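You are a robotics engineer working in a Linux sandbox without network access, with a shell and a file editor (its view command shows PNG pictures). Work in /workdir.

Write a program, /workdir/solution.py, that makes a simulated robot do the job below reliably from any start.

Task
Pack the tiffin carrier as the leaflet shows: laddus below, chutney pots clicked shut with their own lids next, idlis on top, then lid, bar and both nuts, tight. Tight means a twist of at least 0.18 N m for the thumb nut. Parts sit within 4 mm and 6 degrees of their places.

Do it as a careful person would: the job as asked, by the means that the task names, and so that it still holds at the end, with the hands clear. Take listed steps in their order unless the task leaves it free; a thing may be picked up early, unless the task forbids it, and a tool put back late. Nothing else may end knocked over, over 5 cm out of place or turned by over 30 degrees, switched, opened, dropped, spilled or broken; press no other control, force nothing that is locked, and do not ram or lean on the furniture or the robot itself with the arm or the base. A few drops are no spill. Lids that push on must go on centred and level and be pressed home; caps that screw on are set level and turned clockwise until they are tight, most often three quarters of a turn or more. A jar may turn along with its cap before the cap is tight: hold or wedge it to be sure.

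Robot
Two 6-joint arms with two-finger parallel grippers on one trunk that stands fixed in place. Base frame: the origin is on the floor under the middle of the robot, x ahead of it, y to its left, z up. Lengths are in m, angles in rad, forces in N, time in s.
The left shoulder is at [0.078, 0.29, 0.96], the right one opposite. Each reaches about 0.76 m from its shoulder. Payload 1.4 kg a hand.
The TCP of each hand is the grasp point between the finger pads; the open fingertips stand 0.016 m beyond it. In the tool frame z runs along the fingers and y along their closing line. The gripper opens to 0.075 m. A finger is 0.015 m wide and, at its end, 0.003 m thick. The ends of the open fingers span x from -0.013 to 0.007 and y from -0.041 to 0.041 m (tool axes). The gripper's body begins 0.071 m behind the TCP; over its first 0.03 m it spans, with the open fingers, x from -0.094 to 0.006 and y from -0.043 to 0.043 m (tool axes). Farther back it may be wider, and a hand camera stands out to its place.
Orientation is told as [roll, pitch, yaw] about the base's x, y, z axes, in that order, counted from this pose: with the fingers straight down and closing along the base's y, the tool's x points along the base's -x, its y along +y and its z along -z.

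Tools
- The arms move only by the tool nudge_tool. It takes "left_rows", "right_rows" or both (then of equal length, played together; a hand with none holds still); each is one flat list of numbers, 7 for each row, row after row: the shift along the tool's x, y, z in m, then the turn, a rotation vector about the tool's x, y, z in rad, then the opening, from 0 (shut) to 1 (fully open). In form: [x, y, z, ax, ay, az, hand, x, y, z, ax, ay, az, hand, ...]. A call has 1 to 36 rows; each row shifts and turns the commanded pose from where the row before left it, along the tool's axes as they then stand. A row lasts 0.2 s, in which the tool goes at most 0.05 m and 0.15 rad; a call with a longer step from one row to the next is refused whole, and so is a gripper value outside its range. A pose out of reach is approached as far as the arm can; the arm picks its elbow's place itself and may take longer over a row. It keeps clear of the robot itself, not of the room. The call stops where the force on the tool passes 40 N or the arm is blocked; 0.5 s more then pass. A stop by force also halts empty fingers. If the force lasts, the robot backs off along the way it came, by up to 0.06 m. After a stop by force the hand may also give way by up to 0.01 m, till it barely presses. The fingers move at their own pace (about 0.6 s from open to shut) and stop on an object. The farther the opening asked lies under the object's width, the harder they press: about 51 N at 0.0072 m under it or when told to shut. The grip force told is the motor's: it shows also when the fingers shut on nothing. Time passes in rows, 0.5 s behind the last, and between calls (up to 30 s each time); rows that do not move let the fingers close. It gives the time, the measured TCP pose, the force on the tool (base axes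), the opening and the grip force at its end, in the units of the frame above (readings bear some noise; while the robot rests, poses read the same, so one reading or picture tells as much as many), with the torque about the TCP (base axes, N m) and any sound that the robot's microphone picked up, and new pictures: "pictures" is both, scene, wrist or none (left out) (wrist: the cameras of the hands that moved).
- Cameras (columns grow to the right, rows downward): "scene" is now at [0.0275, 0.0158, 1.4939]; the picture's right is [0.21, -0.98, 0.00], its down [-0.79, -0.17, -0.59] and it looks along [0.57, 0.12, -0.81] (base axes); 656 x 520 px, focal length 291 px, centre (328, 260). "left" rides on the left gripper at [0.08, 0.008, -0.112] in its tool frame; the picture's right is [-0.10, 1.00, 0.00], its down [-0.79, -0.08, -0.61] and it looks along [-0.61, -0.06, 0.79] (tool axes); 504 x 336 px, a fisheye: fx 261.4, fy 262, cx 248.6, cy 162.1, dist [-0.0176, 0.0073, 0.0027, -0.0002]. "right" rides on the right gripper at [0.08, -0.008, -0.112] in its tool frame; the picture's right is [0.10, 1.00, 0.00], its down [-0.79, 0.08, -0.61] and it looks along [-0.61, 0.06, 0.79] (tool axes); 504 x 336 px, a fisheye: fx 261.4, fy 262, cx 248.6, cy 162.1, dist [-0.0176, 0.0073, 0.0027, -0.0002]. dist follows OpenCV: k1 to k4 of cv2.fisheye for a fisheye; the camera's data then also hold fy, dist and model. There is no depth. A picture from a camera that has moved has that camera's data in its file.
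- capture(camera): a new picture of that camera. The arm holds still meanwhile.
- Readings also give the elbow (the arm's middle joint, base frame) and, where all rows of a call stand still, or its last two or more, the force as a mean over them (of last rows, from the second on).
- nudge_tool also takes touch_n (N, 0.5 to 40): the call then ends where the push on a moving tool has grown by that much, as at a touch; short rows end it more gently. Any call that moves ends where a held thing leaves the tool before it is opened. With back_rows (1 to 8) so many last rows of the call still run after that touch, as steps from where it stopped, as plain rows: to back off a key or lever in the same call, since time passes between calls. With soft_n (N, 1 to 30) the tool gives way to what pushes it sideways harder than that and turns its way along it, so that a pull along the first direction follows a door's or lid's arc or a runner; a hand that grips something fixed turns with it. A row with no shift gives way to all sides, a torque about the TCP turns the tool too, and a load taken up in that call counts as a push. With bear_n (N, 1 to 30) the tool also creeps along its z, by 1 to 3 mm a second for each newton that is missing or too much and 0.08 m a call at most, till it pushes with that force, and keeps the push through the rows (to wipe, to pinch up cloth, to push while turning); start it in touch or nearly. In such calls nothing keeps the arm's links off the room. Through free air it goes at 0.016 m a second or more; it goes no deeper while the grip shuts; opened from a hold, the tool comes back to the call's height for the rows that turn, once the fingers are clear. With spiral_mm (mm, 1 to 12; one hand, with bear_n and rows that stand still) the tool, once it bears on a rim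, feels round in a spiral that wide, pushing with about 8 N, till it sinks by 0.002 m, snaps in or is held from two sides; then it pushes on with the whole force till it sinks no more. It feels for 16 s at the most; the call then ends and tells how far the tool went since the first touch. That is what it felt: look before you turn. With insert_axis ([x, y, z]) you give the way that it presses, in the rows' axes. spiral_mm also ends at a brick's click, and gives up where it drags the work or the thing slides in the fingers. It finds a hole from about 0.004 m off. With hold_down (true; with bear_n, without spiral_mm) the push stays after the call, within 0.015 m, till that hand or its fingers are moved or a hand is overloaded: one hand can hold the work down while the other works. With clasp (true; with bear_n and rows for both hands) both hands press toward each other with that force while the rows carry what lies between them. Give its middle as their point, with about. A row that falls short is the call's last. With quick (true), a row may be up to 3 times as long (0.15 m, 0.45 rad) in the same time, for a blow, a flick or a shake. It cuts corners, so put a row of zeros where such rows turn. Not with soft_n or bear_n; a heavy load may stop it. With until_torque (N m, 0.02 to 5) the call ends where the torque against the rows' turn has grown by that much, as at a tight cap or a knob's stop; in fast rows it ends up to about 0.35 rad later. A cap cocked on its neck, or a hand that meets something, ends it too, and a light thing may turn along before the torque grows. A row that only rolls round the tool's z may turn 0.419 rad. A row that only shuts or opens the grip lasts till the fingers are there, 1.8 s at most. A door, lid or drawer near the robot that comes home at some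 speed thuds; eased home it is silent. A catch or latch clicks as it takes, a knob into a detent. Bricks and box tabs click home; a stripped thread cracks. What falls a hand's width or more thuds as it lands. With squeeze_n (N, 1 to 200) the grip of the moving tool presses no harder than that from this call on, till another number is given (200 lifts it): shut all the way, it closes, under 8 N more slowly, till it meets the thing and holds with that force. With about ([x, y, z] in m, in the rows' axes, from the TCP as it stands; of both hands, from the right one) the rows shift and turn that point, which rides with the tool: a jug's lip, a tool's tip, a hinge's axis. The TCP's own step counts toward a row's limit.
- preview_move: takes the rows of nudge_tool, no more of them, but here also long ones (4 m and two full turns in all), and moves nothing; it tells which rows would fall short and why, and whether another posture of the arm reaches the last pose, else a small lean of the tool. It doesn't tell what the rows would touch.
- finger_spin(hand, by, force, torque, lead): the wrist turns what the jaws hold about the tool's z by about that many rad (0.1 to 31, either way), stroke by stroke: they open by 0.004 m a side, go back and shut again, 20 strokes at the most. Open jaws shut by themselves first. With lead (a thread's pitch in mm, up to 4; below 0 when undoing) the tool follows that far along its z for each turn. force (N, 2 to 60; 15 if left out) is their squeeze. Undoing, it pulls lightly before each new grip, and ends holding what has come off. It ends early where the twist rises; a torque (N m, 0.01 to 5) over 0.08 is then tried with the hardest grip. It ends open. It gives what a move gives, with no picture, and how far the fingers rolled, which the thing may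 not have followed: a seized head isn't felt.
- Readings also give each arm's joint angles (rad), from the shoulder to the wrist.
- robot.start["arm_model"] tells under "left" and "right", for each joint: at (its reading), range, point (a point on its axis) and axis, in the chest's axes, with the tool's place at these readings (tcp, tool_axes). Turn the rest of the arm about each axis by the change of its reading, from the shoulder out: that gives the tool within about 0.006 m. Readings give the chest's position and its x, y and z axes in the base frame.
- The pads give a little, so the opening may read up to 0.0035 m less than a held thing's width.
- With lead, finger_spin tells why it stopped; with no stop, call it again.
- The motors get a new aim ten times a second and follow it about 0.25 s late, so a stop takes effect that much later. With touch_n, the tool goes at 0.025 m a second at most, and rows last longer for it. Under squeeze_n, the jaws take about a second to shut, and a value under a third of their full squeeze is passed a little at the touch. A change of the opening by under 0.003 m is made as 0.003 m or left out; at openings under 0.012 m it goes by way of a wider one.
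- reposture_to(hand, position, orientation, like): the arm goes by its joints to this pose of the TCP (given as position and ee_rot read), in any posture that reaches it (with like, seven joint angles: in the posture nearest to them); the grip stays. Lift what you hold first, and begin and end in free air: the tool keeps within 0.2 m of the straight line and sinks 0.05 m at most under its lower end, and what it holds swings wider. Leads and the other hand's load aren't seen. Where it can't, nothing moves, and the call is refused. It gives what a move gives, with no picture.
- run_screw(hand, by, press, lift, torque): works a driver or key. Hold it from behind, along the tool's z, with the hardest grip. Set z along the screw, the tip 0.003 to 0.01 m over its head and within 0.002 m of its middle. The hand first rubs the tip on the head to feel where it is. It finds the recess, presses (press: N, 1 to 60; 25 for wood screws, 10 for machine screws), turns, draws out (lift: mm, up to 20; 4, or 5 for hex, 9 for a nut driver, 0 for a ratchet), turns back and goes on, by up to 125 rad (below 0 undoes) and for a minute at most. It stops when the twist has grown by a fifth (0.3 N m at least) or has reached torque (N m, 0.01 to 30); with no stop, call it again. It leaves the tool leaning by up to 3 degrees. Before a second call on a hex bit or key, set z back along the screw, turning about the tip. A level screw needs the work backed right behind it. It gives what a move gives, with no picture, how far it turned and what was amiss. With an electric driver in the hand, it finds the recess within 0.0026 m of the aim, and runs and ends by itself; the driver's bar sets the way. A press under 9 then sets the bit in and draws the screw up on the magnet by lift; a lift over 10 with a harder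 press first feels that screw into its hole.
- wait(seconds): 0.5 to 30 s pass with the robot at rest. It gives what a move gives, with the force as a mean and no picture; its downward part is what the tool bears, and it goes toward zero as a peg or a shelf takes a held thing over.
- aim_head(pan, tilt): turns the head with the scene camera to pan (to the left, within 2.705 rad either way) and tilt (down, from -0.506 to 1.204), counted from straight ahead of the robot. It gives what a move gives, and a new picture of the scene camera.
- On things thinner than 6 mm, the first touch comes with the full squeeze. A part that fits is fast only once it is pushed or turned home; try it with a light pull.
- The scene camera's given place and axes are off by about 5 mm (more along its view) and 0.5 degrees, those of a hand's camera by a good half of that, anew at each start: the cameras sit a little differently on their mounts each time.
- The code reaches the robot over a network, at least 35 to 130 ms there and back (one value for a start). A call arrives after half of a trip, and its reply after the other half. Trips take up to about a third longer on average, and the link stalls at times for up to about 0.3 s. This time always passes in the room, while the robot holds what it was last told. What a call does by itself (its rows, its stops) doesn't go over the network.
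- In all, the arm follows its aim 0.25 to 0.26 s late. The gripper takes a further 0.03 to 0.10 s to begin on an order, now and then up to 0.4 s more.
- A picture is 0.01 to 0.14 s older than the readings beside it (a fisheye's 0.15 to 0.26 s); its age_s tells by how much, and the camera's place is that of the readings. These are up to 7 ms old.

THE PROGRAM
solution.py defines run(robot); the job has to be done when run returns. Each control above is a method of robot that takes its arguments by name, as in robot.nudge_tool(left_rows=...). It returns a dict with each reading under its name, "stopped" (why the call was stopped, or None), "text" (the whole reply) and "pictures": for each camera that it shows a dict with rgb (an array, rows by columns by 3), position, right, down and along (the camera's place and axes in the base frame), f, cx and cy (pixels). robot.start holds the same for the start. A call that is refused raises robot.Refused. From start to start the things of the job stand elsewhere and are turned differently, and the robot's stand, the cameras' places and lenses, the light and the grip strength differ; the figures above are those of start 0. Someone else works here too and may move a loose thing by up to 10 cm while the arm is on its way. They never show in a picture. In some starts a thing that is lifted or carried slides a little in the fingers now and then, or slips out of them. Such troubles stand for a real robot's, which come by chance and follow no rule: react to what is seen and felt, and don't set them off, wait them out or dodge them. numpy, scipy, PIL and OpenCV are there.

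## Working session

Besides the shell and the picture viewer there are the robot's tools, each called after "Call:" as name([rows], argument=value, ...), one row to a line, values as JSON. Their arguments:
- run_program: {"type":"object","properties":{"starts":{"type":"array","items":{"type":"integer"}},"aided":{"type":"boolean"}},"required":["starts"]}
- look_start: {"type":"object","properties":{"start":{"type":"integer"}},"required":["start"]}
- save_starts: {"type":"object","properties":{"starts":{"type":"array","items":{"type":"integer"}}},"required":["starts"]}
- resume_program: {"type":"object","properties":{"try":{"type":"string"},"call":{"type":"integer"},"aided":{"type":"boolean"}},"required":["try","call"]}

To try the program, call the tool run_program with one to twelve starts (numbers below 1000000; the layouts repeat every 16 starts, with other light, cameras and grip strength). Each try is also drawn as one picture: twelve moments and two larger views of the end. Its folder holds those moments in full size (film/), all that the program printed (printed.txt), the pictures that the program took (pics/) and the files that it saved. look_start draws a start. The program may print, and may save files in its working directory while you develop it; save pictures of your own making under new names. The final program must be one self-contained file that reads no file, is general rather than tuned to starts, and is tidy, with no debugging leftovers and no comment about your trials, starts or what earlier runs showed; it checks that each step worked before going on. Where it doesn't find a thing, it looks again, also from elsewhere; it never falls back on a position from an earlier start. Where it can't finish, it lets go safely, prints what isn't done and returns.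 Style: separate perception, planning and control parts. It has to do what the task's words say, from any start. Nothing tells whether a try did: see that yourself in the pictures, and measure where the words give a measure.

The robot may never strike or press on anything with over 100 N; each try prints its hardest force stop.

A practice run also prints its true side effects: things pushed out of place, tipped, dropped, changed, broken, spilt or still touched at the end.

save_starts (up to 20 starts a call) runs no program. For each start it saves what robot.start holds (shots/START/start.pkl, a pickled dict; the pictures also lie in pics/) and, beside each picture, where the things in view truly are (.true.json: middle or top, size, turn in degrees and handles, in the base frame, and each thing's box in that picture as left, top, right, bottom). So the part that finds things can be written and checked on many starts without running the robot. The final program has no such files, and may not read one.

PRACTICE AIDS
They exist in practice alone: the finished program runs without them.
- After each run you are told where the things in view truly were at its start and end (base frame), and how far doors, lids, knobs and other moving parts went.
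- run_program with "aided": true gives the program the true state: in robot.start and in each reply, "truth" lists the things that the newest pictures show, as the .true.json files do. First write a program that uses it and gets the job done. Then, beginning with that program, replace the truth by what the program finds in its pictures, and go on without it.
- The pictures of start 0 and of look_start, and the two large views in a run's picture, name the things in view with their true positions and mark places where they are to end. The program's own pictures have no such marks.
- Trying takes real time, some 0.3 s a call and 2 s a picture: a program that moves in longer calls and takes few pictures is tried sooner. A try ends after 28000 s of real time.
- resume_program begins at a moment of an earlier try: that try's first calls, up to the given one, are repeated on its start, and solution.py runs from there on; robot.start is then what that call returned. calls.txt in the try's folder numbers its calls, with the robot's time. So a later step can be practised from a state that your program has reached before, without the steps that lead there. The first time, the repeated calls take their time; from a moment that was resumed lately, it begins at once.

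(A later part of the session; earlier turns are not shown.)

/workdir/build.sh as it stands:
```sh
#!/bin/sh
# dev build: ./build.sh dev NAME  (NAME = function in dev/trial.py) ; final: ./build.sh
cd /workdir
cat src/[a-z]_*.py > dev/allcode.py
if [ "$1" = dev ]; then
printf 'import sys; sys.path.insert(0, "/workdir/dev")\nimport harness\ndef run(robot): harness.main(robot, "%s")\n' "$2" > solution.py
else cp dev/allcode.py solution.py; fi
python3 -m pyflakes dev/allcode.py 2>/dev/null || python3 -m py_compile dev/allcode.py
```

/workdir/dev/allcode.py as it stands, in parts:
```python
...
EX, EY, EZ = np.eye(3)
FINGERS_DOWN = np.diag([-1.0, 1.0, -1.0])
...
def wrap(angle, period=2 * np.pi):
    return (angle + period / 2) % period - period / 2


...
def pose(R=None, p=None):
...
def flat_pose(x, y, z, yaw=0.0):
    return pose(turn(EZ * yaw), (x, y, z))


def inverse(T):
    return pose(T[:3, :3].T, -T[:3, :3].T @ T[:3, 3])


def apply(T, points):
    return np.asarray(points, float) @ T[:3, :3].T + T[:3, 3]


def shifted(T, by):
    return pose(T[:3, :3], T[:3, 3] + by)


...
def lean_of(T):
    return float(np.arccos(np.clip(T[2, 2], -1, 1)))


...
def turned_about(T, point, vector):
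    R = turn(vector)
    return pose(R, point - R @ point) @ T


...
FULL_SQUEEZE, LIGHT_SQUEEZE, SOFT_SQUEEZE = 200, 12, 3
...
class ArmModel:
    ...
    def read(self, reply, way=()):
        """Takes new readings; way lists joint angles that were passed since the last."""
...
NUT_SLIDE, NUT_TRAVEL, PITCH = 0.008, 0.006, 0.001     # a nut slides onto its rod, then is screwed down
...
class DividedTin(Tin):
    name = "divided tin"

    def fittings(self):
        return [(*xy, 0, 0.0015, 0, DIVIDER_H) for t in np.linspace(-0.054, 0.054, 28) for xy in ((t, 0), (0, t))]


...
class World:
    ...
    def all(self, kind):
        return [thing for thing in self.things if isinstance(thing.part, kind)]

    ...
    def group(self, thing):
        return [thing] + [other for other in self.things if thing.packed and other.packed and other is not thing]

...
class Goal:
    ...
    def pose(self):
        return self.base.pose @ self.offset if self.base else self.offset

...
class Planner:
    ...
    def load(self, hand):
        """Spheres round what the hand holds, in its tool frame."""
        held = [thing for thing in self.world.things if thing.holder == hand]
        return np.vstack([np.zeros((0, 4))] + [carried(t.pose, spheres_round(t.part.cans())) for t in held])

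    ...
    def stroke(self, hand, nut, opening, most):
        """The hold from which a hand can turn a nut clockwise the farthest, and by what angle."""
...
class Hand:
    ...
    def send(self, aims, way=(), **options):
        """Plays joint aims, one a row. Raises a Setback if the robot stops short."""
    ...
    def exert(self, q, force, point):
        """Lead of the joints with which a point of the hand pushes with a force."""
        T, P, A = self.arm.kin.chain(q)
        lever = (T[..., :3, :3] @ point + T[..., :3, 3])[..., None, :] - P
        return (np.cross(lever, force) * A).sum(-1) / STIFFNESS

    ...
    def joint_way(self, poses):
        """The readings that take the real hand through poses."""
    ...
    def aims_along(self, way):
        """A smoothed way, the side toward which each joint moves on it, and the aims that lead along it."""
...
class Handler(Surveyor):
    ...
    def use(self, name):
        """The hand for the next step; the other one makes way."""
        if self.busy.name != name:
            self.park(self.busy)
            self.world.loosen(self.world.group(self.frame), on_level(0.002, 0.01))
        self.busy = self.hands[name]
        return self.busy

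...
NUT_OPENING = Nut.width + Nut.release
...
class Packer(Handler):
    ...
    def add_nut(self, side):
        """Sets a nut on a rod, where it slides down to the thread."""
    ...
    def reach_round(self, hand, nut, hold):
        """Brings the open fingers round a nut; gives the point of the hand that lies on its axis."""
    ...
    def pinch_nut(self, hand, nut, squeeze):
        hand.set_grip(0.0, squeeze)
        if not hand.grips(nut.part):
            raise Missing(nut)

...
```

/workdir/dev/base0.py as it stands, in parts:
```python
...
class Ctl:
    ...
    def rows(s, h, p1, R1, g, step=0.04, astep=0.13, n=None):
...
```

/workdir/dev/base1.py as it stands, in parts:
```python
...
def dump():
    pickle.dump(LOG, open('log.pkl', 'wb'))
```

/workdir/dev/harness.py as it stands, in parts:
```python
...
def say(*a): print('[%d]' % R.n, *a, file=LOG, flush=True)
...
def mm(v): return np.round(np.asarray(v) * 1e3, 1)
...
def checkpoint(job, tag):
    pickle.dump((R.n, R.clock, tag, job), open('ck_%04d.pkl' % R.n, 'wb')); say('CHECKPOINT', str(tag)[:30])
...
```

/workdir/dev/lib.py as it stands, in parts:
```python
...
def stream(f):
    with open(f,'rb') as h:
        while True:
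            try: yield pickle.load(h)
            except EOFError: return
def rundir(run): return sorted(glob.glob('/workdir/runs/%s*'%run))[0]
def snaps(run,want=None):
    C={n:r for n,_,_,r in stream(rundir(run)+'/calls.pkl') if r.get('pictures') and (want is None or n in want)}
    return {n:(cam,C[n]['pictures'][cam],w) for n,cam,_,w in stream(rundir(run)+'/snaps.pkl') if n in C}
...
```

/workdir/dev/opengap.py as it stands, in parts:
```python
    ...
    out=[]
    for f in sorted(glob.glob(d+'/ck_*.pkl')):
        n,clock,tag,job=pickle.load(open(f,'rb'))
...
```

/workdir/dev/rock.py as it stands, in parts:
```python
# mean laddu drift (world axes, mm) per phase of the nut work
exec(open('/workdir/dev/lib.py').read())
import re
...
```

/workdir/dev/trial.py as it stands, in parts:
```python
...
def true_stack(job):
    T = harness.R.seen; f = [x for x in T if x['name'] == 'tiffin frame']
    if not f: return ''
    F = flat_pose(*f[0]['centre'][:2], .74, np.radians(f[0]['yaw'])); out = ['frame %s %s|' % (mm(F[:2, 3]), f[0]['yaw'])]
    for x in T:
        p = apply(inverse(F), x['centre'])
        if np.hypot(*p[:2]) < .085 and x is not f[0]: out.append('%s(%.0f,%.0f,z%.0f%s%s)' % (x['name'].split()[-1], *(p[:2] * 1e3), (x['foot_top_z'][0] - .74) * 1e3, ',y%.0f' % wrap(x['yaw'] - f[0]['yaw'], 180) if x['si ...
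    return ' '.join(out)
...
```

View /workdir/dev/v.png

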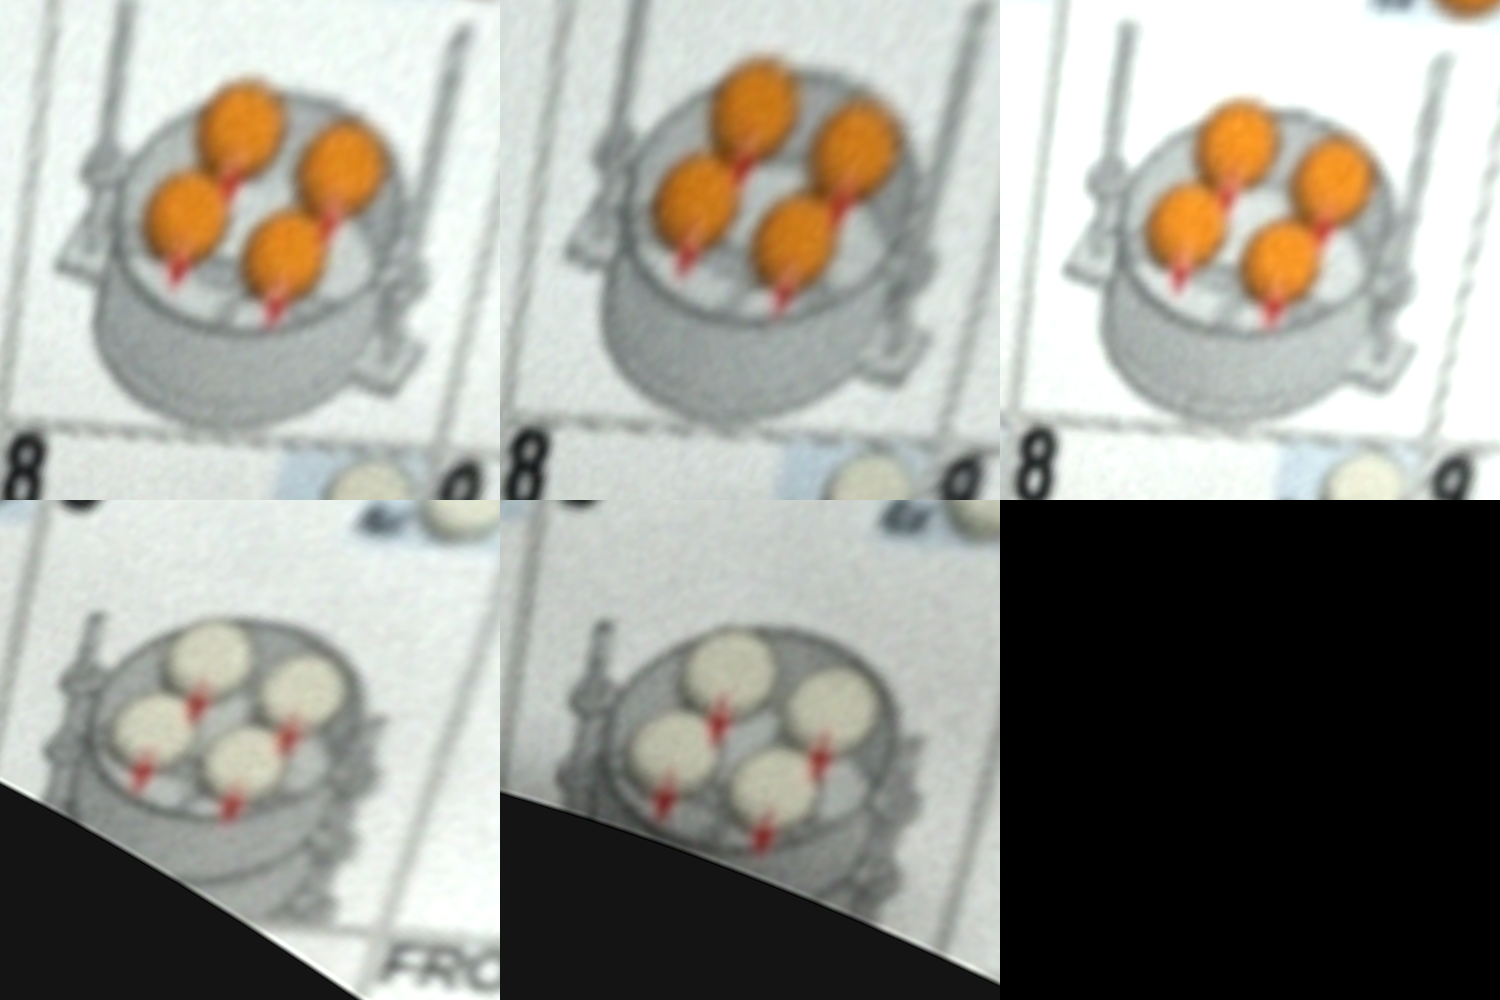

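```bash
cd /workdir && export OMP_NUM_THREADS=1 OPENBLAS_NUM_THREADS=1 && cat > dev/foodstat.py <<'EOF'
# food offsets in their tin (world axes, mm): true and believed after each one's step, after all four, at the end
exec(open('/workdir/dev/lib.py').read())
import re
A=.0226; rows=[]
def true_offsets(T):
    f=[x for x in T if x['name']=='tiffin frame']; out={}
    if not f: return out
    f=f[0]
    for kind,z0,z1 in (('laddu',.745,.752),('idli',.835,.842)):
        tin=[x for x in T if x['name']=='divided tin' and z0<x['foot_top_z'][0]<z1 and np.hypot(*np.subtract(x['centre'],f['centre'])[:2])<.01]
        if not tin: continue
        F=flat_pose(*tin[0]['centre'][:2],tin[0]['foot_top_z'][0],np.radians(f['yaw']+wrap(tin[0]['yaw']-f['yaw'],180)))
        for x in T:
            p=apply(inverse(F),x['centre'])
            if x['name']==kind and np.hypot(*p[:2])<.05 and p[2]<.0245:
                s=np.sign(p[:2]); out[kind,*np.sign(F[:2,:2]@s+[1e-9,0]).astype(int)*0+s.astype(int)]=(F[:2,:2]@(p[:2]-s*A)*1e3,x['tilt'],F[:2,:2]@s)
    return out
for d in sorted(sum((glob.glob('/workdir/runs/%s*'%r) for r in sys.argv[1:]),[])):
    cks={}
    for f in sorted(glob.glob(d+'/ck_*.pkl')):
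        n,_,tag,job=pickle.load(open(f,'rb')); cks[n]=tag,job
    now={}; rec={}
    for n,name,kw,r in stream(d+'/calls.pkl'):
        now.update(true_offsets(r.get('truth') or []))
        if n in cks:
            tag,job=cks[n]
            for kind,K,i in (('laddu',Laddu,0),('idli',Idli,2)):
                for t in job.world.all(K):
                    if t.done:
                        tin=job.stack[i]; p=apply(inverse(tin.pose),t.pose[:3,3]); R=tin.pose[:2,:2]; s=np.sign(p[:2]); est=R@(p[:2]-s*A)*1e3
                        key=[k for k,v in now.items() if k[0]==kind and v[2]@(R@s)>1.5]
                        if key: rec.setdefault(key[0],{})[tag]=(now[key[0]][0],est,now[key[0]][1])
    for k,v in rec.items():
        first=min(v); four=9 if k[0]=='laddu' else 19
        if 26 in v: rows.append((d[-11:],k[0],first,v[first],v[four],v[21],v[25],v[26]))
pickle.dump(rows,open('/tmp/food.pkl','wb'))
for kind in ('laddu','idli'):
    R=[r for r in rows if r[1]==kind]
    for i,nm in ((3,'own'),(4,'four'),(5,'bar'),(6,'run down'),(7,'end')):
        t=np.array([r[i][0] for r in R]); e=np.array([r[i][1] for r in R]); n=np.linalg.norm(t,axis=1)
        print(kind,nm,len(R),'true mean',t.mean(0),'sd',t.std(0),'>3: %d >4: %d'%((n>3).sum(),(n>4).sum()),'tilt>6: %d'%sum(r[i][2]>6 for r in R),*(('est-true mean',(e-t).mean(0),'sd',(e-t).std(0)) if i<5 else ()))
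runs={}
for r in rows: runs.setdefault(r[0],[]).append(r)
for k,v in runs.items(): print(k,' '.join('%s%.1f/%.1f/%.1f'%(r[1][0],*(np.linalg.norm(r[i][0]) for i in (3,4,7))) for r in v),'BAD' if max(np.linalg.norm(r[7][0]) for r in v)>4 else '')
EOF
python3 dev/foodstat.py 031 032
```

```text
laddu own 92 true mean [-0.45 -0.13] sd [1.63 1.15] >3: 8 >4: 5 tilt>6: 11 est-true mean [0.07 0.17] sd [0.94 0.79]
laddu four 92 true mean [-0.33 -0.16] sd [1.51 1.32] >3: 7 >4: 5 tilt>6: 10 est-true mean [-0.08  0.02] sd [1.03 1.1 ]
laddu bar 92 true mean [-0.37  0.01] sd [1.52 1.31] >3: 9 >4: 4 tilt>6: 10
laddu run down 92 true mean [-0.79  0.9 ] sd [1.82 2.38] >3: 24 >4: 18 tilt>6: 35
laddu end 92 true mean [-0.97  1.21] sd [2.48 2.47] >3: 35 >4: 24 tilt>6: 45
idli own 92 true mean [-0.06 -0.39] sd [0.96 1.16] >3: 1 >4: 0 tilt>6: 0 est-true mean [0.18 0.64] sd [0.83 1.22]
idli four 92 true mean [-0.04 -0.41] sd [0.98 1.16] >3: 1 >4: 0 tilt>6: 0 est-true mean [0.21 0.07] sd [0.73 0.79]
idli bar 92 true mean [ 0.07 -0.43] sd [0.92 1.15] >3: 3 >4: 0 tilt>6: 0
idli run down 92 true mean [ 0.04 -0.41] sd [1.04 1.21] >3: 2 >4: 0 tilt>6: 0
idli end 92 true mean [-0.07 -0.37] sd [1.09 1.27] >3: 3 >4: 1 tilt>6: 0
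031_start19 l2.0/2.3/3.0 l0.7/1.1/0.7 l1.5/1.1/0.7 l0.7/0.7/1.3 i3.1/3.2/3.1 i1.2/1.2/0.6 i1.9/1.9/1.9 i2.4/2.4/1.4 
031_start20 l3.0/3.5/2.2 l2.0/0.7/0.3 l0.3/1.3/1.6 l0.7/0.7/1.2 i1.4/1.4/1.1 i1.2/1.2/0.9 i1.4/1.4/2.5 i1.1/1.1/1.6 
031_start33 l0.9/0.9/0.9 l2.7/2.7/1.4 l0.3/0.3/1.8 l1.3/1.3/2.2 i1.7/1.7/2.2 i1.3/1.3/0.8 i1.0/1.0/0.9 i1.2/1.2/0.9 
031_start34 l0.9/0.9/1.1 l3.0/3.0/4.9 l0.1/0.1/2.6 l0.1/0.1/2.3 i0.9/0.9/0.3 i0.1/0.1/1.3 i2.1/2.1/1.3 i0.1/0.1/0.3 BAD
031_start36 l1.3/1.3/2.5 l0.8/0.8/3.0 l0.4/0.4/2.8 l0.8/0.8/2.2 i1.8/1.8/2.2 i0.4/0.4/0.8 i1.3/1.3/1.4 i1.9/1.9/2.2 
031_start38 l0.6/2.0/3.2 l2.0/1.6/4.4 l1.3/2.2/2.2 l1.3/1.3/3.4 i1.9/1.9/2.1 i2.6/2.6/4.0 i2.8/2.8/2.6 i1.6/1.6/1.6 BAD
031_start40 l8.8/6.7/9.3 l1.1/1.1/5.0 l2.4/2.4/5.8 l0.8/0.8/7.5 i2.1/2.1/2.5 i1.2/1.2/1.2 i0.3/0.3/1.4 i1.7/1.7/1.8 BAD
031_start43 l2.6/2.6/3.0 l0.7/0.7/2.1 l1.6/1.6/0.6 l2.9/2.9/1.6 i1.6/2.2/2.0 i0.8/0.8/0.6 i0.7/0.7/0.7 i0.7/0.7/0.7 
031_start45 l0.4/0.4/1.7 l0.8/0.8/2.1 l1.8/1.7/2.8 l0.4/0.4/1.6 i1.2/1.2/1.9 i1.2/1.2/1.1 i2.6/2.6/1.4 i2.0/2.0/1.7 
031_start48 l3.6/4.1/9.5 l4.0/2.4/5.0 l2.8/2.4/6.0 l1.7/1.7/6.0 i0.4/1.0/2.4 i2.2/2.0/2.7 i0.0/0.0/1.9 i0.0/0.0/1.8 BAD
031_start56 l0.4/0.4/1.4 l2.5/2.5/2.0 l2.4/2.4/3.2 l1.1/1.1/2.2 i1.2/1.2/2.3 i2.1/2.1/1.0 i0.4/0.4/1.0 i0.4/0.4/1.0 
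031_start61 l0.4/0.4/2.7 l2.4/2.4/5.6 l1.5/1.5/3.4 l1.3/1.3/2.5 i2.9/2.9/2.0 i2.0/2.0/2.4 i0.9/0.9/0.6 i1.2/1.2/1.5 BAD
032_start10 l0.7/1.2/1.4 l5.1/5.1/3.7 l1.1/1.1/1.0 l1.1/1.1/1.7 i0.3/1.3/2.2 i2.1/2.1/1.7 i0.3/0.3/1.0 i2.1/2.1/1.7 
032_start12 l0.3/0.3/4.5 l2.1/2.1/7.4 l0.3/0.3/4.7 l1.1/1.1/4.6 i2.8/2.8/3.1 i1.5/1.5/1.3 i2.2/2.2/2.7 i0.8/0.8/0.1 BAD
032_start14 l0.8/0.8/2.1 l2.2/2.2/4.4 l1.2/1.2/2.3 l0.8/0.8/2.2 i2.2/1.2/2.1 i2.0/1.8/1.9 i1.1/1.1/1.1 i1.1/1.1/1.1 BAD
032_start15 l2.0/1.2/2.9 l2.3/2.5/0.7 l0.3/0.7/1.0 l0.7/0.7/1.0 i1.6/1.6/1.3 i0.3/0.3/1.0 i2.4/2.4/2.4 i1.6/1.6/1.0 
032_start21 l2.6/2.6/0.7 l5.2/5.3/5.1 l1.2/0.3/1.2 l0.8/0.8/0.8 i1.4/1.4/1.7 i1.4/1.4/1.7 i1.7/1.7/1.6 i0.8/0.8/1.3 BAD
032_start23 l1.5/1.1/2.1 l2.2/2.1/3.4 l4.4/7.3/6.2 l0.9/0.9/2.0 i2.1/2.1/2.6 i1.4/1.4/1.9 i1.4/1.4/1.1 i1.9/1.9/1.2 BAD
032_start32 l4.0/4.0/7.3 l1.1/1.1/11.4 l1.4/1.8/5.9 l1.1/1.1/10.3 i1.1/1.1/1.2 i1.8/1.4/1.2 i2.6/2.6/2.4 i1.4/1.4/1.2 BAD
032_start42 l0.9/0.9/2.2 l1.1/1.1/1.3 l0.9/0.9/1.3 l0.3/0.3/1.0 i0.9/0.9/0.7 i1.1/1.1/1.6 i1.6/1.6/2.1 i1.9/1.9/2.0 
032_start44 l1.9/1.9/4.6 l1.2/1.2/4.5 l2.4/2.4/1.3 l1.5/1.5/3.0 i2.4/2.4/2.2 i0.7/0.4/1.4 i1.0/1.0/1.2 i1.3/1.3/1.1 BAD
032_start46 l1.7/1.7/2.0 l0.3/0.3/3.2 l0.3/0.3/3.4 l0.8/0.8/3.1 i0.3/0.3/1.7 i0.3/0.3/1.1 i0.3/0.3/1.7 i1.1/1.1/1.3 
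032_start47 l1.3/2.2/3.2 l2.3/1.5/1.8 l0.9/0.1/0.6 l0.1/0.1/1.2 i1.0/1.9/0.6 i1.1/1.6/1.2 i1.3/1.9/2.7 i0.6/0.6/0.6 
```

```bash
cd /workdir && export OMP_NUM_THREADS=1 OPENBLAS_NUM_THREADS=1 && cat > dev/rollcalls.py <<'EOF'
# per call: laddu motion (mean, world axes), with what the call was
exec(open('/workdir/dev/lib.py').read())
import re
def calls(d):
    log=open(d+'/log.txt').read()
    steps=[(int(m.group(1)),int(m.group(2))) for m in re.finditer(r'\[(\d+)\] STEP (\d+)',log)]
    end=([int(m.group(1)) for m in re.finditer(r'\[(\d+)\] CHECKPOINT 26',log)] or [1e9])[0]
    last=None; op={'left':1,'right':1}
    for n,name,kw,r in stream(d+'/calls.pkl'):
        if n>end: break
        st=max([s for k,s in steps if k<n],default=0); kind=name[:4]; hand='-'
        if name=='nudge_tool':
            key=[k for k in kw if k.endswith('_rows')][0]; hand=key[:-5]; rows=np.reshape(kw[key],(-1,7)); o=rows[-1,6]
            kind='spin' if 'until_torque' in kw else 'pinch' if o==0 and op[hand]>0 else 'open' if o>0 and op[hand]==0 else ('wind' if len(rows)==2 else 'relax' if len(rows)==1 else 'move')+('S' if o==0 else '')
            op[hand]=o
        T=r.get('truth') or []; f=[x for x in T if x['name']=='tiffin frame']
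        L=sorted([x for x in T if x['name']=='laddu'],key=lambda x:x['centre'][:2])
        if not f or len(L)<4 or st<10: 
            if T and st>=10: last=None if len(L)<4 else last
            continue
        P=np.mean([x['centre'][:2] for x in L],0); cur=(P,np.array(f[0]['centre'][:2]),f[0]['yaw'],np.mean([x['tilt'] for x in L]),n)
        if last is not None and last[4]>=n-1: yield dict(n=n,st=st,kind=kind,hand=hand[0],d=(cur[0]-last[0])*1e3,df=(cur[1]-last[1])*1e3,dyaw=cur[2]-last[2],dt=cur[3]-last[3],tilt=f[0]['tilt'],r=r,kw=kw,stopped=r.get('stopped'),f=f[0])
        last=cur
if __name__=='__main__':
    acc={}
    for d in sorted(sum((glob.glob('/workdir/runs/%s*'%r) for r in sys.argv[1:]),[])):
        for c in calls(d):
            acc.setdefault((min(max(c['st'],21),26) if c['st'] not in (23,25) else c['st']-1,c['kind']+('!' if c['stopped'] else '')),[]).append(c['dt'])
    for k,v in sorted(acc.items()):
        v=np.array(v); print(k,len(v),'sum dtilt %.0f'%v.sum(),'abs %.0f'%np.abs(v).sum(),'>=2: %d'%(np.abs(v)>=2).sum())
EOF
python3 dev/rollcalls.py 031 032
```

```text
(21, 'capt') 2066 sum dtilt -0 abs 0 >=2: 0
(21, 'move') 1366 sum dtilt 0 abs 0 >=2: 0
(21, 'moveS') 2828 sum dtilt -0 abs 16 >=2: 0
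(21, 'moveS!') 3 sum dtilt 0 abs 0 >=2: 0
(21, 'open') 289 sum dtilt -2 abs 4 >=2: 0
(21, 'pinch') 290 sum dtilt 0 abs 0 >=2: 0
(21, 'relaxS') 245 sum dtilt -0 abs 1 >=2: 0
(21, 'repo') 3 sum dtilt 0 abs 0 >=2: 0
(21, 'wind') 218 sum dtilt 0 abs 0 >=2: 0
(22, 'capt') 852 sum dtilt 0 abs 0 >=2: 0
(22, 'move') 1343 sum dtilt 1 abs 1 >=2: 0
(22, 'moveS') 488 sum dtilt -0 abs 8 >=2: 0
(22, 'open') 464 sum dtilt 2 abs 5 >=2: 0
(22, 'pinch') 484 sum dtilt 8 abs 15 >=2: 0
(22, 'relax') 474 sum dtilt 0 abs 0 >=2: 0
(22, 'relaxS') 464 sum dtilt 4 abs 6 >=2: 0
(22, 'repo') 2 sum dtilt 0 abs 0 >=2: 0
(22, 'spin') 440 sum dtilt 34 abs 36 >=2: 4
(22, 'spin!') 4 sum dtilt 0 abs 0 >=2: 0
(22, 'wind') 82 sum dtilt 0 abs 0 >=2: 0
(24, 'capt') 121 sum dtilt 0 abs 0 >=2: 0
(24, 'move') 262 sum dtilt 0 abs 0 >=2: 0
(24, 'open') 97 sum dtilt 1 abs 2 >=2: 0
(24, 'pinch') 97 sum dtilt 6 abs 9 >=2: 0
(24, 'relax') 79 sum dtilt 0 abs 0 >=2: 0
(24, 'relaxS') 97 sum dtilt 3 abs 4 >=2: 0
(24, 'repo') 22 sum dtilt 0 abs 2 >=2: 0
(24, 'spin') 57 sum dtilt 29 abs 29 >=2: 5
(24, 'spin!') 40 sum dtilt 5 abs 7 >=2: 1
(24, 'wind') 2 sum dtilt 0 abs 0 >=2: 0
(26, 'capt') 203 sum dtilt 0 abs 0 >=2: 0
(26, 'move') 430 sum dtilt 10 abs 14 >=2: 1
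(26, 'open') 82 sum dtilt 2 abs 3 >=2: 0
(26, 'pinch') 102 sum dtilt 0 abs 8 >=2: 0
(26, 'relax') 154 sum dtilt 2 abs 2 >=2: 0
(26, 'relaxS') 131 sum dtilt 2 abs 4 >=2: 0
(26, 'repo') 20 sum dtilt 0 abs 0 >=2: 0
(26, 'wind') 416 sum dtilt 1 abs 5 >=2: 0
(26, 'windS') 977 sum dtilt 21 abs 29 >=2: 1
```

```bash
cd /workdir && export OMP_NUM_THREADS=1 OPENBLAS_NUM_THREADS=1 && cat > /tmp/big.py <<'EOF'
import sys; sys.argv=sys.argv[:1]; __name__='x'
exec(open('/workdir/dev/rollcalls.py').read())
for d in sorted(glob.glob('/workdir/runs/03[12]*')):
    for c in calls(d):
        if c['st']>=24 and (abs(c['dt'])>=1.25 or np.hypot(*(c['d']-c['df']))>1.2):
            h={'l':'left','r':'right'}.get(c['hand'],'right'); r=c['r']
            print(d[-11:],c['n'],c['st'],c['kind'],c['hand'],'!' if c['stopped'] else ' ','roll',c['d']-c['df'],'dt %.1f'%c['dt'],'frame',c['df'],c['dyaw'],'t',c['tilt'],'F',r.get(h+'_ft_force'),'Tz',r.get(h+'_torque',[0,0,0])[2])
EOF
python3 /tmp/big.py
```

```text
031_start34 791 25 spin r   roll [-0.75  0.25] dt 2.2 frame [0. 0.] 0.0 t 0 F [-8.4, -8.4, -0.3] Tz 0.11
031_start34 800 25 spin r   roll [-0.5   0.25] dt 1.2 frame [0. 0.] 0.0 t 0 F [-7.6, -8.0, 0.5] Tz 0.17
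031_start36 860 25 spin r   roll [-0.25  0.75] dt 1.5 frame [0. 0.] 0.0 t 0 F [-8.7, -6.0, -0.5] Tz 0.12
031_start36 981 26 windS l   roll [-1. -1.] dt 0.0 frame [1. 1.] 0.0 t 0 F [5.9, -8.1, 1.7] Tz 0.62
031_start40 857 25 spin r ! roll [-0.75 -0.25] dt 2.0 frame [0. 0.] -1.0 t 1 F [-0.8, 0.0, 1.2] Tz -0.17
031_start43 839 26 pinch l   roll [ 1.   -0.75] dt 0.0 frame [-1.  1.] 0.0 t 0 F [2.2, 1.2, -0.9] Tz -0.15
032_start12 883 25 spin r   roll [0.   0.25] dt 1.5 frame [0. 0.] 0.0 t 0 F [-10.2, -11.4, -0.5] Tz 0.15
032_start12 957 26 move r   roll [-0.75  0.75] dt 2.0 frame [0. 0.] 0.0 t 0 F [6.7, 2.2, 1.5] Tz -0.01
032_start14 779 25 spin r   roll [-0.25  0.5 ] dt 1.8 frame [0. 0.] 0.0 t 0 F [-4.9, -5.1, 0.6] Tz 0.09
032_start32 1010 26 windS r   roll [0.75 1.  ] dt 0.0 frame [-1. -2.] -1.0 t 1 F [-8.3, -11.0, -5.9] Tz 0.37
032_start32 1019 26 windS r   roll [-2.5  0. ] dt 4.0 frame [1. 1.] 1.0 t 1 F [-9.8, -13.2, 0.0] Tz 0.4
032_start44 857 25 spin r   roll [-0.5   0.25] dt 1.8 frame [0. 0.] 0.0 t 0 F [-6.3, -7.8, 0.2] Tz 0.09
032_start44 866 25 spin r   roll [-0.25  0.5 ] dt 2.5 frame [0. 0.] 0.0 t 0 F [-8.6, -12.6, 0.2] Tz 0.13
032_start44 875 25 spin r   roll [-0.75  0.25] dt 2.0 frame [0. 0.] 0.0 t 0 F [-9.4, -11.2, -0.4] Tz 0.12
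032_start46 755 25 spin r   roll [-1.    0.75] dt 2.2 frame [0. 0.] 0.0 t 0 F [-6.0, -7.6, 0.4] Tz 0.09
032_start46 763 25 spin r   roll [-0.25  0.75] dt 2.0 frame [0. 0.] 0.0 t 0 F [-7.5, -7.2, -0.4] Tz 0.1
032_start46 773 25 spin r   roll [-0.5  0. ] dt 1.5 frame [0. 0.] 0.0 t 0 F [-6.6, -7.3, 0.6] Tz 0.11
```

```bash
cd /workdir && awk -F'[][]' '$2>=850 && $2<=968' runs/032_start12/log.txt | cut -c1-200 | grep -v "pulse\|TRUE"
```

```text
[850]   spin 2.50 of 2.50 err [ 0.1 -0.8 -0.2] twist -0.12 w 37.1 ['168.2', '168.3']
[852]   move r 3 [301.  97. 931.] err [ 0.6  0.2 -0.3] 0.1deg dq [-1.  5. -7.  4. -1. -2.] bend 0.67 F [4.9, 6.2, 3.0] w 37.1
[853] look r cam 0.2mm 0.02deg tra:100 bar:52 nut:62 lid:100
[855]   spin -2.50 of -2.50 err [-3.3  1.8 -1.9] twist 0.08 w 24.8 ['168.2', '168.3']
[855] CHECKPOINT 23
[855] STEP 24 running a nut down
[858]   spin 2.50 of 2.50 err [ 0.6 -1.6 -1.9] twist -0.17 w 36.7 ['168.2', '167.9']
[860] look r cam 0.1mm 0.01deg tra:100 nut:56 lid:100
[863]   spin -2.54 of -2.55 err [-3.5  1.6 -2.1] twist 0.17 w 25.2 ['168.2', '167.9']
[866]   spin 2.55 of 2.55 err [-0.1 -2.4 -0.8] twist -0.14 w 37.1 ['168.2', '167.5']
[868]   move r 3 [300.  96. 933.] err [-0.8 -0.3  2.1] 0.4deg dq [  0. -10.   9.  -3.  -2.  -3.] bend 0.69 F [-6.8, -9.2, -4.3] w 37.1
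[869] look r cam 0.2mm 0.05deg tra:100 nut:61 lid:100
[871]    >> nudge_tool stopped in row 13 (right hand): the torque grew by the amount asked; the commanded pose is now the measured one ['stopped in row 13 (right hand): the torque grew by the amount a
[871]   spin -1.30 of -2.55 err [-2.9 -0.6 -1.3] twist -0.16 w 24.8 ['168.2', '167.5']
[871] CHECKPOINT 24
[871] STEP 25 running a nut down
[875]   move r 8 [293.  96. 967.] err [0.7 0.2 1. ] 0.2deg dq [-1.  0. -4.  1. -0.  0.] bend 0.80 F [-0.4, 0.0, -1.0] w 37.7
[876]   move r 18 [404.   7. 967.] err [ 1.1 -0.7  0.8] 0.2deg dq [ -2.   4. -10.   6.   3.  -0.] bend 0.50 F [2.9, 2.3, 1.2] w 37.7
[877] look r cam 0.3mm 0.06deg tra:100 nut:85(1.3,0.4) pot:84(0.9,0.4) lid:71(0.9,0.4)
[878]   move r 7 [406.   9. 933.] err [0.7 0.3 1.2] 0.6deg dq [ -0.  -8.  10. -10.   0.  -2.] bend 0.67 F [-7.2, -5.1, -3.7] w 37.7
[879] look r cam 0.3mm 0.04deg tra:100 nut:78 pot:81 lid:78
[883]   spin -2.69 of -2.70 err [-1.5 -0.2 -2.4] twist 0.23 w 25.3 ['168.1', '167.6']
[886]   spin 2.69 of 2.69 err [ 0.6 -1.  -0.8] twist -0.21 w 37.2 ['167.6', '167.6']
[888] look r cam 0.2mm 0.08deg tra:100 nut:78 pot:81 lid:78
[890]    >> nudge_tool stopped in row 25 (right hand): the torque grew by the amount asked; the commanded pose is now the measured one ['stopped in row 25 (right hand): the torque grew by the amount a
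[890]   spin -2.66 of -2.70 err [-1.3  1.  -1. ] twist -0.25 w 25.3 ['167.5', '167.6']
[890] CHECKPOINT 25
[890] STEP 26 tightening the nuts
[894]   move r 8 [399.  17. 968.] err [1.5 1.7 1.7] 0.8deg dq [ -0.  -5.   2. -11.  -2.  -1.] bend 0.50 F [-4.5, -5.4, -4.2] w 37.4
[895]   move r 19 [ 214. -300. 1002.] err [4.2 0.2 2.7] 1.1deg dq [  2.   0. -14.  -5.   0.  -0.] bend 1.73 F [1.3, 0.0, 0.3] w 37.4
[896]   move l 3 [140. 481. 990.] err [-0.4  0.9  0.3] 0.2deg dq [-2. -0. -2. -1.  2. -0.] bend 1.60 F [-0.9, 0.0, -0.8] w 44.4
[899]   move l 27 [290. 107. 967.] err [-0.8 -0.3  1.9] 0.5deg dq [-0. -8.  1.  0. -5. -3.] bend 2.07 F [0.9, -0.3, -0.3] w 37.4
[900] look l cam 0.7mm 0.07deg tra:100 nut:100(2.4,0.3) nut:80(3.1,0.3) lid:83(2.5,0.3)
[901]   move l 7 [290. 110. 929.] err [ 0.5  0.3 -0.3] 0.2deg dq [-4. -0.  3. -5. -4. -2.] bend 2.19 F [-0.6, 1.0, -1.1] w 37.4
[902] look l cam 0.3mm 0.12deg tra:100 bar:65(2.7,0.2) nut:56(2.8,0.2) nut:61(2.4,0.2) pot:90(2.7,0.2) lid:62(2.7,0.2)
[907]   move r 23 [401.   5. 966.] err [-0.8 -2.1 -0.2] 0.4deg dq [-3. -2.  4.  6. -4. -2.] bend 0.53 F [-4.4, -3.1, -3.4] w 37.4
[908] look r cam 0.3mm 0.08deg bar:70(2.6,0.2) nut:83(2.5,0.1) nut:56(2.5,0.1) pot:91(2.5,0.1) lid:81(2.5,0.1)
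[909]   move r 7 [401.   9. 931.] err [ 0.9 -0.3  0. ] 0.2deg dq [-1.  0. -0. -2.  1.  0.] bend 0.74 F [-0.6, -0.9, -1.6] w 37.4
[910] look r cam 0.2mm 0.07deg nut:59(2.3,0.4) nut!24(2.2,0.4) pot:85(2.2,0.4) lid:84(2.2,0.4)
[954]   move r 8 [396.   8. 966.] err [ 0.7  0.6 -0.1] 0.1deg dq [ -0.   7. -12.   5.  -0.   0.] bend 0.59 F [-1.5, -3.1, -2.5] w 36.7
[957]   move r 25 [409.   5. 964.] err [ 2.2  0.7 -0. ] 0.4deg dq [-1.  4. -8. -4.  0.  2.] bend 0.59 F [6.7, 2.2, 1.5] w 36.7
[958] look r cam 0.2mm 0.06deg tra:100 bar!0 nut:63(4.0,2.8) div:66(1.1,3.1) lid:80
[959]   move r 8 [404.   0. 929.] err [-0.7 -0.3 -0.4] 0.4deg dq [ 1.  6. -9. 12.  2. -3.] bend 0.85 F [4.9, 2.2, 0.7] w 36.7
[960] look r cam 0.4mm 0.11deg tra:100 nut:54(1.0,1.0) pot:77(1.0,1.0) lid:76(1.0,1.1)
[966]   move l 8 [291. 111. 966.] err [-0.2  1.6  2. ] 0.1deg dq [-4. -6. -4. 11. -1. -3.] bend 2.07 F [0.4, -0.9, -0.3] w 36.7
```

```bash
cd /workdir && export OMP_NUM_THREADS=1 OPENBLAS_NUM_THREADS=1 && cat > dev/stackview.py <<'EOF'
exec(open('/workdir/dev/lib.py').read())
d=rundir(sys.argv[1]); a,b=int(sys.argv[2]),int(sys.argv[3]); last=None
for n,name,kw,r in stream(d+'/calls.pkl'):
    T=r.get('truth')
    if not T or not a<=n<=b: continue
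    f=[x for x in T if x['name']=='tiffin frame']
    if not f: continue
    F=flat_pose(*f[0]['centre'][:2],.74,np.radians(f[0]['yaw'])); L=[]
    for x in sorted(T,key=lambda x:x['foot_top_z'][1]):
        p=apply(inverse(F),x['centre'])
        if x['name'] not in ('laddu','idli','chutney pot','pot lid') and np.hypot(*p[:2])<.09 and 'pot l' not in x['name']: L.append('%s(%.0f,%.0f|%.0f-%.0f t%d)'%(x['name'].split()[-1],*(p[:2]*1e3),*((np.array(x['foot_top_z'])-.74)*1e3),x['tilt']))
    s=' '.join(L)+' '+str(sorted(int(x['tilt']) for x in T if x['name']=='laddu'))
    if s!=last: print(n,'spin' if 'until_torque' in kw else name[:4],s)
    last=s
EOF
python3 dev/stackview.py 032_start44 800 900; grep -n "STEP 2[3456]" runs/032_start44/log.txt; python3 dev/stackview.py 032_start46 720 790; grep -n "STEP 2[3456]" runs/032_start46/log.txt
```

```text
800 nudg tin(0,0|9-57 t0) tin(0,0|54-102 t0) tin(0,0|99-147 t0) lid(0,0|144-163 t0) frame(0,0|0-181 t0) bar(-1,1|151-206 t0) [0, 0, 0, 2]
810 nudg tin(0,0|9-57 t0) tin(0,0|54-102 t0) tin(0,0|99-147 t0) lid(0,0|144-163 t0) frame(0,0|0-181 t0) bar(-1,1|151-206 t0) [0, 0, 1, 2]
819 spin tin(0,0|9-57 t0) tin(0,0|54-102 t0) tin(0,0|99-147 t0) lid(0,0|144-163 t0) frame(0,0|0-182 t0) bar(-1,1|151-206 t0) [0, 0, 1, 2]
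820 nudg tin(0,0|9-57 t0) tin(0,0|54-102 t0) tin(0,0|99-147 t0) lid(0,0|144-163 t0) frame(0,0|0-181 t0) bar(-1,1|151-206 t0) [0, 0, 1, 2]
834 nudg tin(0,0|9-57 t0) tin(0,0|54-102 t0) tin(0,0|99-147 t0) lid(0,0|144-163 t0) frame(0,0|0-182 t0) bar(-1,1|151-206 t0) [0, 0, 1, 2]
835 spin tin(0,0|9-57 t0) tin(0,0|54-102 t0) tin(0,0|99-147 t0) lid(0,0|144-163 t0) frame(0,0|0-181 t0) bar(-1,1|151-207 t0) [0, 0, 0, 2]
845 nudg tin(0,0|9-57 t0) tin(0,0|54-102 t0) tin(0,0|99-147 t0) lid(0,0|144-163 t0) frame(0,0|0-182 t0) bar(-1,1|151-207 t0) [0, 0, 0, 2]
846 spin tin(0,0|9-57 t0) tin(0,0|54-102 t0) tin(0,0|99-148 t0) lid(-1,-1|144-164 t1) frame(0,0|0-182 t0) bar(-1,0|151-208 t1) [1, 1, 1, 2]
847 repo tin(0,0|9-57 t0) tin(0,0|54-102 t0) tin(0,0|99-148 t0) lid(-1,-1|144-164 t1) frame(0,0|0-181 t0) bar(-1,0|151-208 t1) [1, 1, 2, 2]
848 nudg tin(0,0|9-57 t0) tin(0,0|54-102 t0) tin(0,0|99-148 t0) lid(-1,-1|144-164 t1) frame(0,0|0-181 t0) bar(-1,0|151-208 t1) [1, 1, 2, 3]
857 spin tin(0,0|9-57 t0) tin(0,0|54-103 t0) tin(0,0|99-148 t0) lid(-1,-1|144-164 t0) frame(0,0|0-182 t0) bar(-1,0|151-208 t1) [3, 3, 4, 4]
858 nudg tin(0,0|9-57 t0) tin(0,0|54-103 t0) tin(0,0|99-148 t0) lid(-1,-1|144-164 t0) frame(0,0|0-181 t0) bar(-1,0|151-208 t1) [3, 3, 4, 4]
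859 nudg tin(0,0|9-57 t0) tin(0,0|54-103 t0) tin(0,0|99-148 t0) lid(-1,-1|144-164 t0) frame(0,0|0-181 t0) bar(-1,0|151-208 t1) [3, 4, 4, 4]
865 nudg tin(0,0|9-57 t0) tin(0,0|54-103 t0) tin(0,0|99-148 t0) lid(-1,-1|144-164 t0) frame(0,0|0-181 t0) bar(-1,0|151-208 t1) [4, 4, 5, 5]
866 spin tin(0,0|9-57 t0) tin(0,0|54-102 t0) tin(0,0|99-148 t0) lid(-1,-1|144-164 t0) frame(0,0|0-181 t0) bar(-1,0|151-207 t0) [7, 7, 7, 7]
867 nudg tin(0,0|9-57 t0) tin(0,0|54-102 t0) tin(0,0|99-148 t0) lid(-1,-1|144-164 t0) frame(0,0|0-182 t0) bar(-1,0|151-207 t0) [7, 7, 7, 8]
868 nudg tin(0,0|9-57 t0) tin(0,0|54-102 t0) tin(0,0|99-148 t0) lid(-1,-1|144-164 t0) frame(0,0|0-181 t0) bar(-1,0|151-207 t0) [7, 7, 7, 8]
874 nudg tin(0,0|9-57 t0) tin(0,0|54-102 t0) tin(0,0|99-148 t0) lid(-1,-1|144-164 t0) frame(0,0|0-182 t0) bar(-1,0|151-207 t0) [7, 7, 8, 8]
875 spin tin(0,0|9-57 t0) tin(0,0|54-102 t0) tin(1,-1|99-147 t0) lid(-0,-1|144-163 t0) frame(0,0|0-181 t0) bar(-1,0|151-207 t0) [9, 9, 10, 10]
881 nudg tin(0,0|9-57 t0) tin(0,0|54-102 t0) tin(1,-1|99-147 t0) lid(-0,-1|144-163 t0) frame(0,0|0-181 t0) bar(-1,-1|151-207 t0) [9, 9, 10, 10]
882 spin tin(0,0|9-57 t0) tin(0,0|54-102 t0) tin(1,-1|99-147 t0) lid(-0,-1|144-163 t0) frame(0,0|0-181 t0) bar(0,0|151-207 t0) [9, 10, 10, 10]
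883 repo tin(0,0|9-57 t0) tin(0,0|54-102 t0) tin(1,-1|99-147 t0) lid(1,-1|144-163 t0) frame(0,0|0-181 t0) bar(0,0|151-207 t0) [9, 10, 10, 10]
897 nudg tin(0,0|9-57 t0) tin(0,0|54-102 t0) tin(1,-1|99-147 t0) lid(-0,-1|144-163 t0) frame(0,0|0-182 t0) bar(-1,-1|151-207 t0) [9, 10, 10, 10]
764:[670] STEP 23 putting on a nut
888:[835] STEP 24 running a nut down
900:[846] STEP 25 running a nut down
928:[882] STEP 26 tightening the nuts
720 nudg tin(1,-1|9-57 t0) tin(0,-0|54-102 t0) tin(1,1|99-147 t0) lid(1,1|144-163 t0) frame(0,-0|0-182 t0) bar(-0,-1|151-206 t0) [1, 1, 2, 2]
722 nudg tin(1,-1|9-57 t0) tin(0,-0|54-102 t0) tin(1,1|99-147 t0) lid(1,1|144-163 t0) frame(0,-0|0-181 t0) bar(-0,-1|151-206 t0) [1, 1, 2, 2]
728 nudg tin(1,-1|9-57 t0) tin(0,-0|54-102 t0) tin(1,1|99-147 t0) lid(1,1|144-163 t0) frame(0,-0|0-182 t0) bar(-1,-1|151-206 t0) [1, 1, 2, 2]
731 nudg tin(1,-1|9-57 t0) tin(0,-0|54-102 t0) tin(1,1|99-147 t0) lid(1,1|144-163 t0) frame(0,-0|0-181 t0) bar(-0,-1|151-206 t0) [1, 1, 2, 2]
737 nudg tin(1,-1|9-57 t0) tin(0,-0|54-102 t0) tin(1,1|99-147 t0) lid(1,1|144-163 t0) frame(0,-0|0-181 t0) bar(-1,-1|151-206 t0) [1, 1, 2, 2]
738 spin tin(1,-1|9-57 t0) tin(0,-0|54-102 t0) tin(1,1|99-147 t0) lid(1,1|144-163 t0) frame(0,-0|0-182 t0) bar(-1,-1|151-207 t0) [1, 1, 2, 2]
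740 nudg tin(1,-1|9-57 t0) tin(0,-0|54-102 t0) tin(1,1|99-147 t0) lid(1,1|144-163 t0) frame(0,-0|0-181 t0) bar(-1,-1|151-207 t0) [1, 1, 2, 2]
744 nudg tin(1,-1|9-57 t0) tin(0,-0|54-102 t0) tin(1,1|99-147 t0) lid(1,1|144-163 t0) frame(0,-0|0-182 t0) bar(-1,-1|151-207 t0) [1, 1, 2, 2]
745 spin tin(1,-1|9-57 t0) tin(0,-0|54-102 t0) tin(0,-0|99-148 t0) lid(0,-0|144-164 t1) frame(0,-0|0-182 t0) bar(-2,-1|151-208 t1) [1, 1, 2, 2]
746 repo tin(1,-1|9-57 t0) tin(0,-0|54-102 t0) tin(0,-0|99-148 t0) lid(0,-0|144-165 t1) frame(0,-0|0-181 t0) bar(-1,-1|150-208 t1) [1, 1, 2, 2]
747 nudg tin(1,-1|9-57 t0) tin(0,-0|54-102 t0) tin(0,-0|99-148 t0) lid(0,-0|144-165 t1) frame(0,-0|0-182 t0) bar(-1,-1|150-208 t1) [1, 1, 2, 2]
748 nudg tin(1,-1|9-57 t0) tin(0,-0|54-102 t0) tin(0,-0|99-148 t0) lid(0,-0|144-164 t1) frame(0,-0|0-181 t0) bar(-1,-1|151-208 t1) [1, 1, 2, 2]
754 nudg tin(1,-1|9-57 t0) tin(0,-0|54-102 t0) tin(0,-0|99-148 t0) lid(0,-0|144-165 t1) frame(0,-0|0-181 t0) bar(-1,-1|151-208 t1) [1, 1, 1, 2]
755 spin tin(1,-1|9-57 t0) tin(0,-0|54-102 t0) tin(0,-0|99-148 t0) lid(0,-0|144-164 t1) frame(0,-0|0-182 t0) bar(-1,-1|151-208 t1) [3, 3, 3, 5]
756 nudg tin(1,-1|9-57 t0) tin(0,-0|54-102 t0) tin(0,-0|99-148 t0) lid(0,-0|144-164 t1) frame(0,-0|0-181 t0) bar(-1,-1|151-208 t1) [3, 3, 4, 5]
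763 spin tin(1,-1|9-57 t0) tin(0,-0|54-102 t0) tin(0,-0|99-148 t0) lid(0,-0|144-164 t0) frame(0,-0|0-182 t0) bar(-1,-1|151-207 t0) [5, 5, 6, 7]
764 nudg tin(1,-1|9-57 t0) tin(0,-0|54-102 t0) tin(0,-0|99-147 t0) lid(0,-0|144-164 t0) frame(0,-0|0-182 t0) bar(-1,-1|151-207 t1) [5, 5, 6, 7]
765 nudg tin(1,-1|9-57 t0) tin(0,-0|54-102 t0) tin(0,-0|99-147 t0) lid(0,-0|144-164 t0) frame(0,-0|0-181 t0) bar(-1,-1|151-207 t1) [5, 5, 6, 7]
772 nudg tin(1,-1|9-57 t0) tin(0,-0|54-102 t0) tin(0,-0|99-147 t0) lid(0,-0|144-164 t0) frame(0,-0|0-181 t0) bar(-1,-1|151-207 t1) [5, 6, 6, 8]
773 spin tin(1,-1|9-57 t0) tin(1,-1|54-102 t0) tin(0,-0|99-147 t0) lid(1,-1|144-163 t0) frame(0,-0|0-181 t0) bar(-0,-1|151-207 t0) [7, 7, 8, 9]
780 nudg tin(1,-1|9-57 t0) tin(1,-1|54-102 t0) tin(0,-0|99-147 t0) lid(1,-1|144-163 t0) frame(0,-0|0-181 t0) bar(-0,-1|151-207 t0) [7, 8, 8, 10]
781 spin tin(1,-1|9-57 t0) tin(1,-1|54-102 t0) tin(0,-0|99-147 t0) lid(1,-1|144-163 t0) frame(0,-0|0-181 t0) bar(-0,-1|151-207 t0) [8, 8, 8, 10]
696:[605] STEP 23 putting on a nut
786:[721] STEP 24 running a nut down
805:[745] STEP 25 running a nut down
833:[781] STEP 26 tightening the nuts
```

```bash
cd /workdir && ls runs/032_start32/ck_* | tail -7 | tr '\n' ' '; grep -n "STEP 2[2-6]" runs/032_start32/log.txt; cat >> dev/trial.py <<'EOF'
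def sense():
    """laddu tilts and mean offset, nut places, frame tilt, from the last truth"""
    T = harness.R.truth; L = sorted([x for x in T if x['name'] == 'laddu'], key=lambda x: x['centre'][:2]); f = [x for x in T if x['name'] == 'tiffin frame']
    P = mm(np.mean([x['centre'][:2] for x in L], 0)) if len(L) == 4 else None
    return 'lad %s %s | %s | %s' % ([int(x['tilt']) for x in L], P, ' '.join('%s%s z%.0f t%d' % (x['name'][-3:], mm(x['centre'][:2]).round(), (x['foot_top_z'][1] - .74) * 1e3, x['tilt']) for x in T if x['name'] in ('thumb nut', 'carrying bar', 'tiffin frame')), f[0]['yaw'] if f else '')
def pieces(job, hand, nut, most=np.pi, push=3.0, parts=5, squeeze=LIGHT_SQUEEZE):
    hold, angle = job.planner.stroke(hand.name, nut, NUT_OPENING, most); point = job.reach_round(hand, nut, hold)
    say('P before', hand.name, 'lean %.2f angle %.2f' % (lean_of(hand.at @ pose(FINGERS_DOWN)), angle), mm(apply(hand.at, point) - nut.pose[:3, 3]), sense())
    p0 = apply(hand.at, point); job.pinch_nut(hand, nut, squeeze); say('P pinch ', mm(apply(hand.at, point) - p0), sense())
    start, st = hand.at, np.r_[0.3, np.ones(int(angle / 0.125)), 0.5, 0.2]
    poses = [turned_about(start, apply(start, point), -EZ * angle * t) for t in np.cumsum(st) / st.sum()]
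    way, _, aims = hand.aims_along(hand.joint_way(poses)); aims = aims + hand.exert(way, -EZ * push, point)
    for ch in np.array_split(np.arange(len(aims)), parts):
        hand.send(aims[ch], way[ch][:-1]); q = hand.arm.q
        say('P part  ', mm(apply(hand.at, point) - p0), 'dq', mm(q - way[ch[-1]]).round(), 'q', np.round(q, 2).tolist(), 'F', hand.reply[hand.name + '_ft_force'], sense())
    nut.pose = shifted(nut.pose, -EZ * PITCH * angle / (2 * np.pi))
def rock(job, tag):
    if tag == 22: job.add_nut(-1); checkpoint(job, 'nut')
    nut = job.nuts[-1]; hand = job.use('left')
    for kw in ({}, {}, dict(parts=1), dict(parts=1), dict(parts=1, push=0), dict(parts=1, push=0), dict(parts=1, push=8), dict(parts=1, push=8), dict(parts=1, most=1.35), dict(parts=1, most=1.35), dict(parts=1, most=1.35), dict(parts=1, most=1.35)):
        say('P VARIANT', kw); pieces(job, hand, nut, **kw)
    hand = job.use('right')
    for kw in ({}, dict(parts=1)):
        say('P VARIANT right', kw); pieces(job, hand, nut, **kw)
EOF
./build.sh dev rock
```

```text
runs/032_start32/ck_0538.pkl runs/032_start32/ck_0573.pkl runs/032_start32/ck_0704.pkl runs/032_start32/ck_0922.pkl runs/032_start32/ck_0931.pkl runs/032_start32/ck_0942.pkl runs/032_start32/ck_1058.pkl 684:[573] STEP 22 putting on a nut
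782:[704] STEP 23 putting on a nut
972:[922] STEP 24 running a nut down
981:[931] STEP 25 running a nut down
993:[942] STEP 26 tightening the nuts
```

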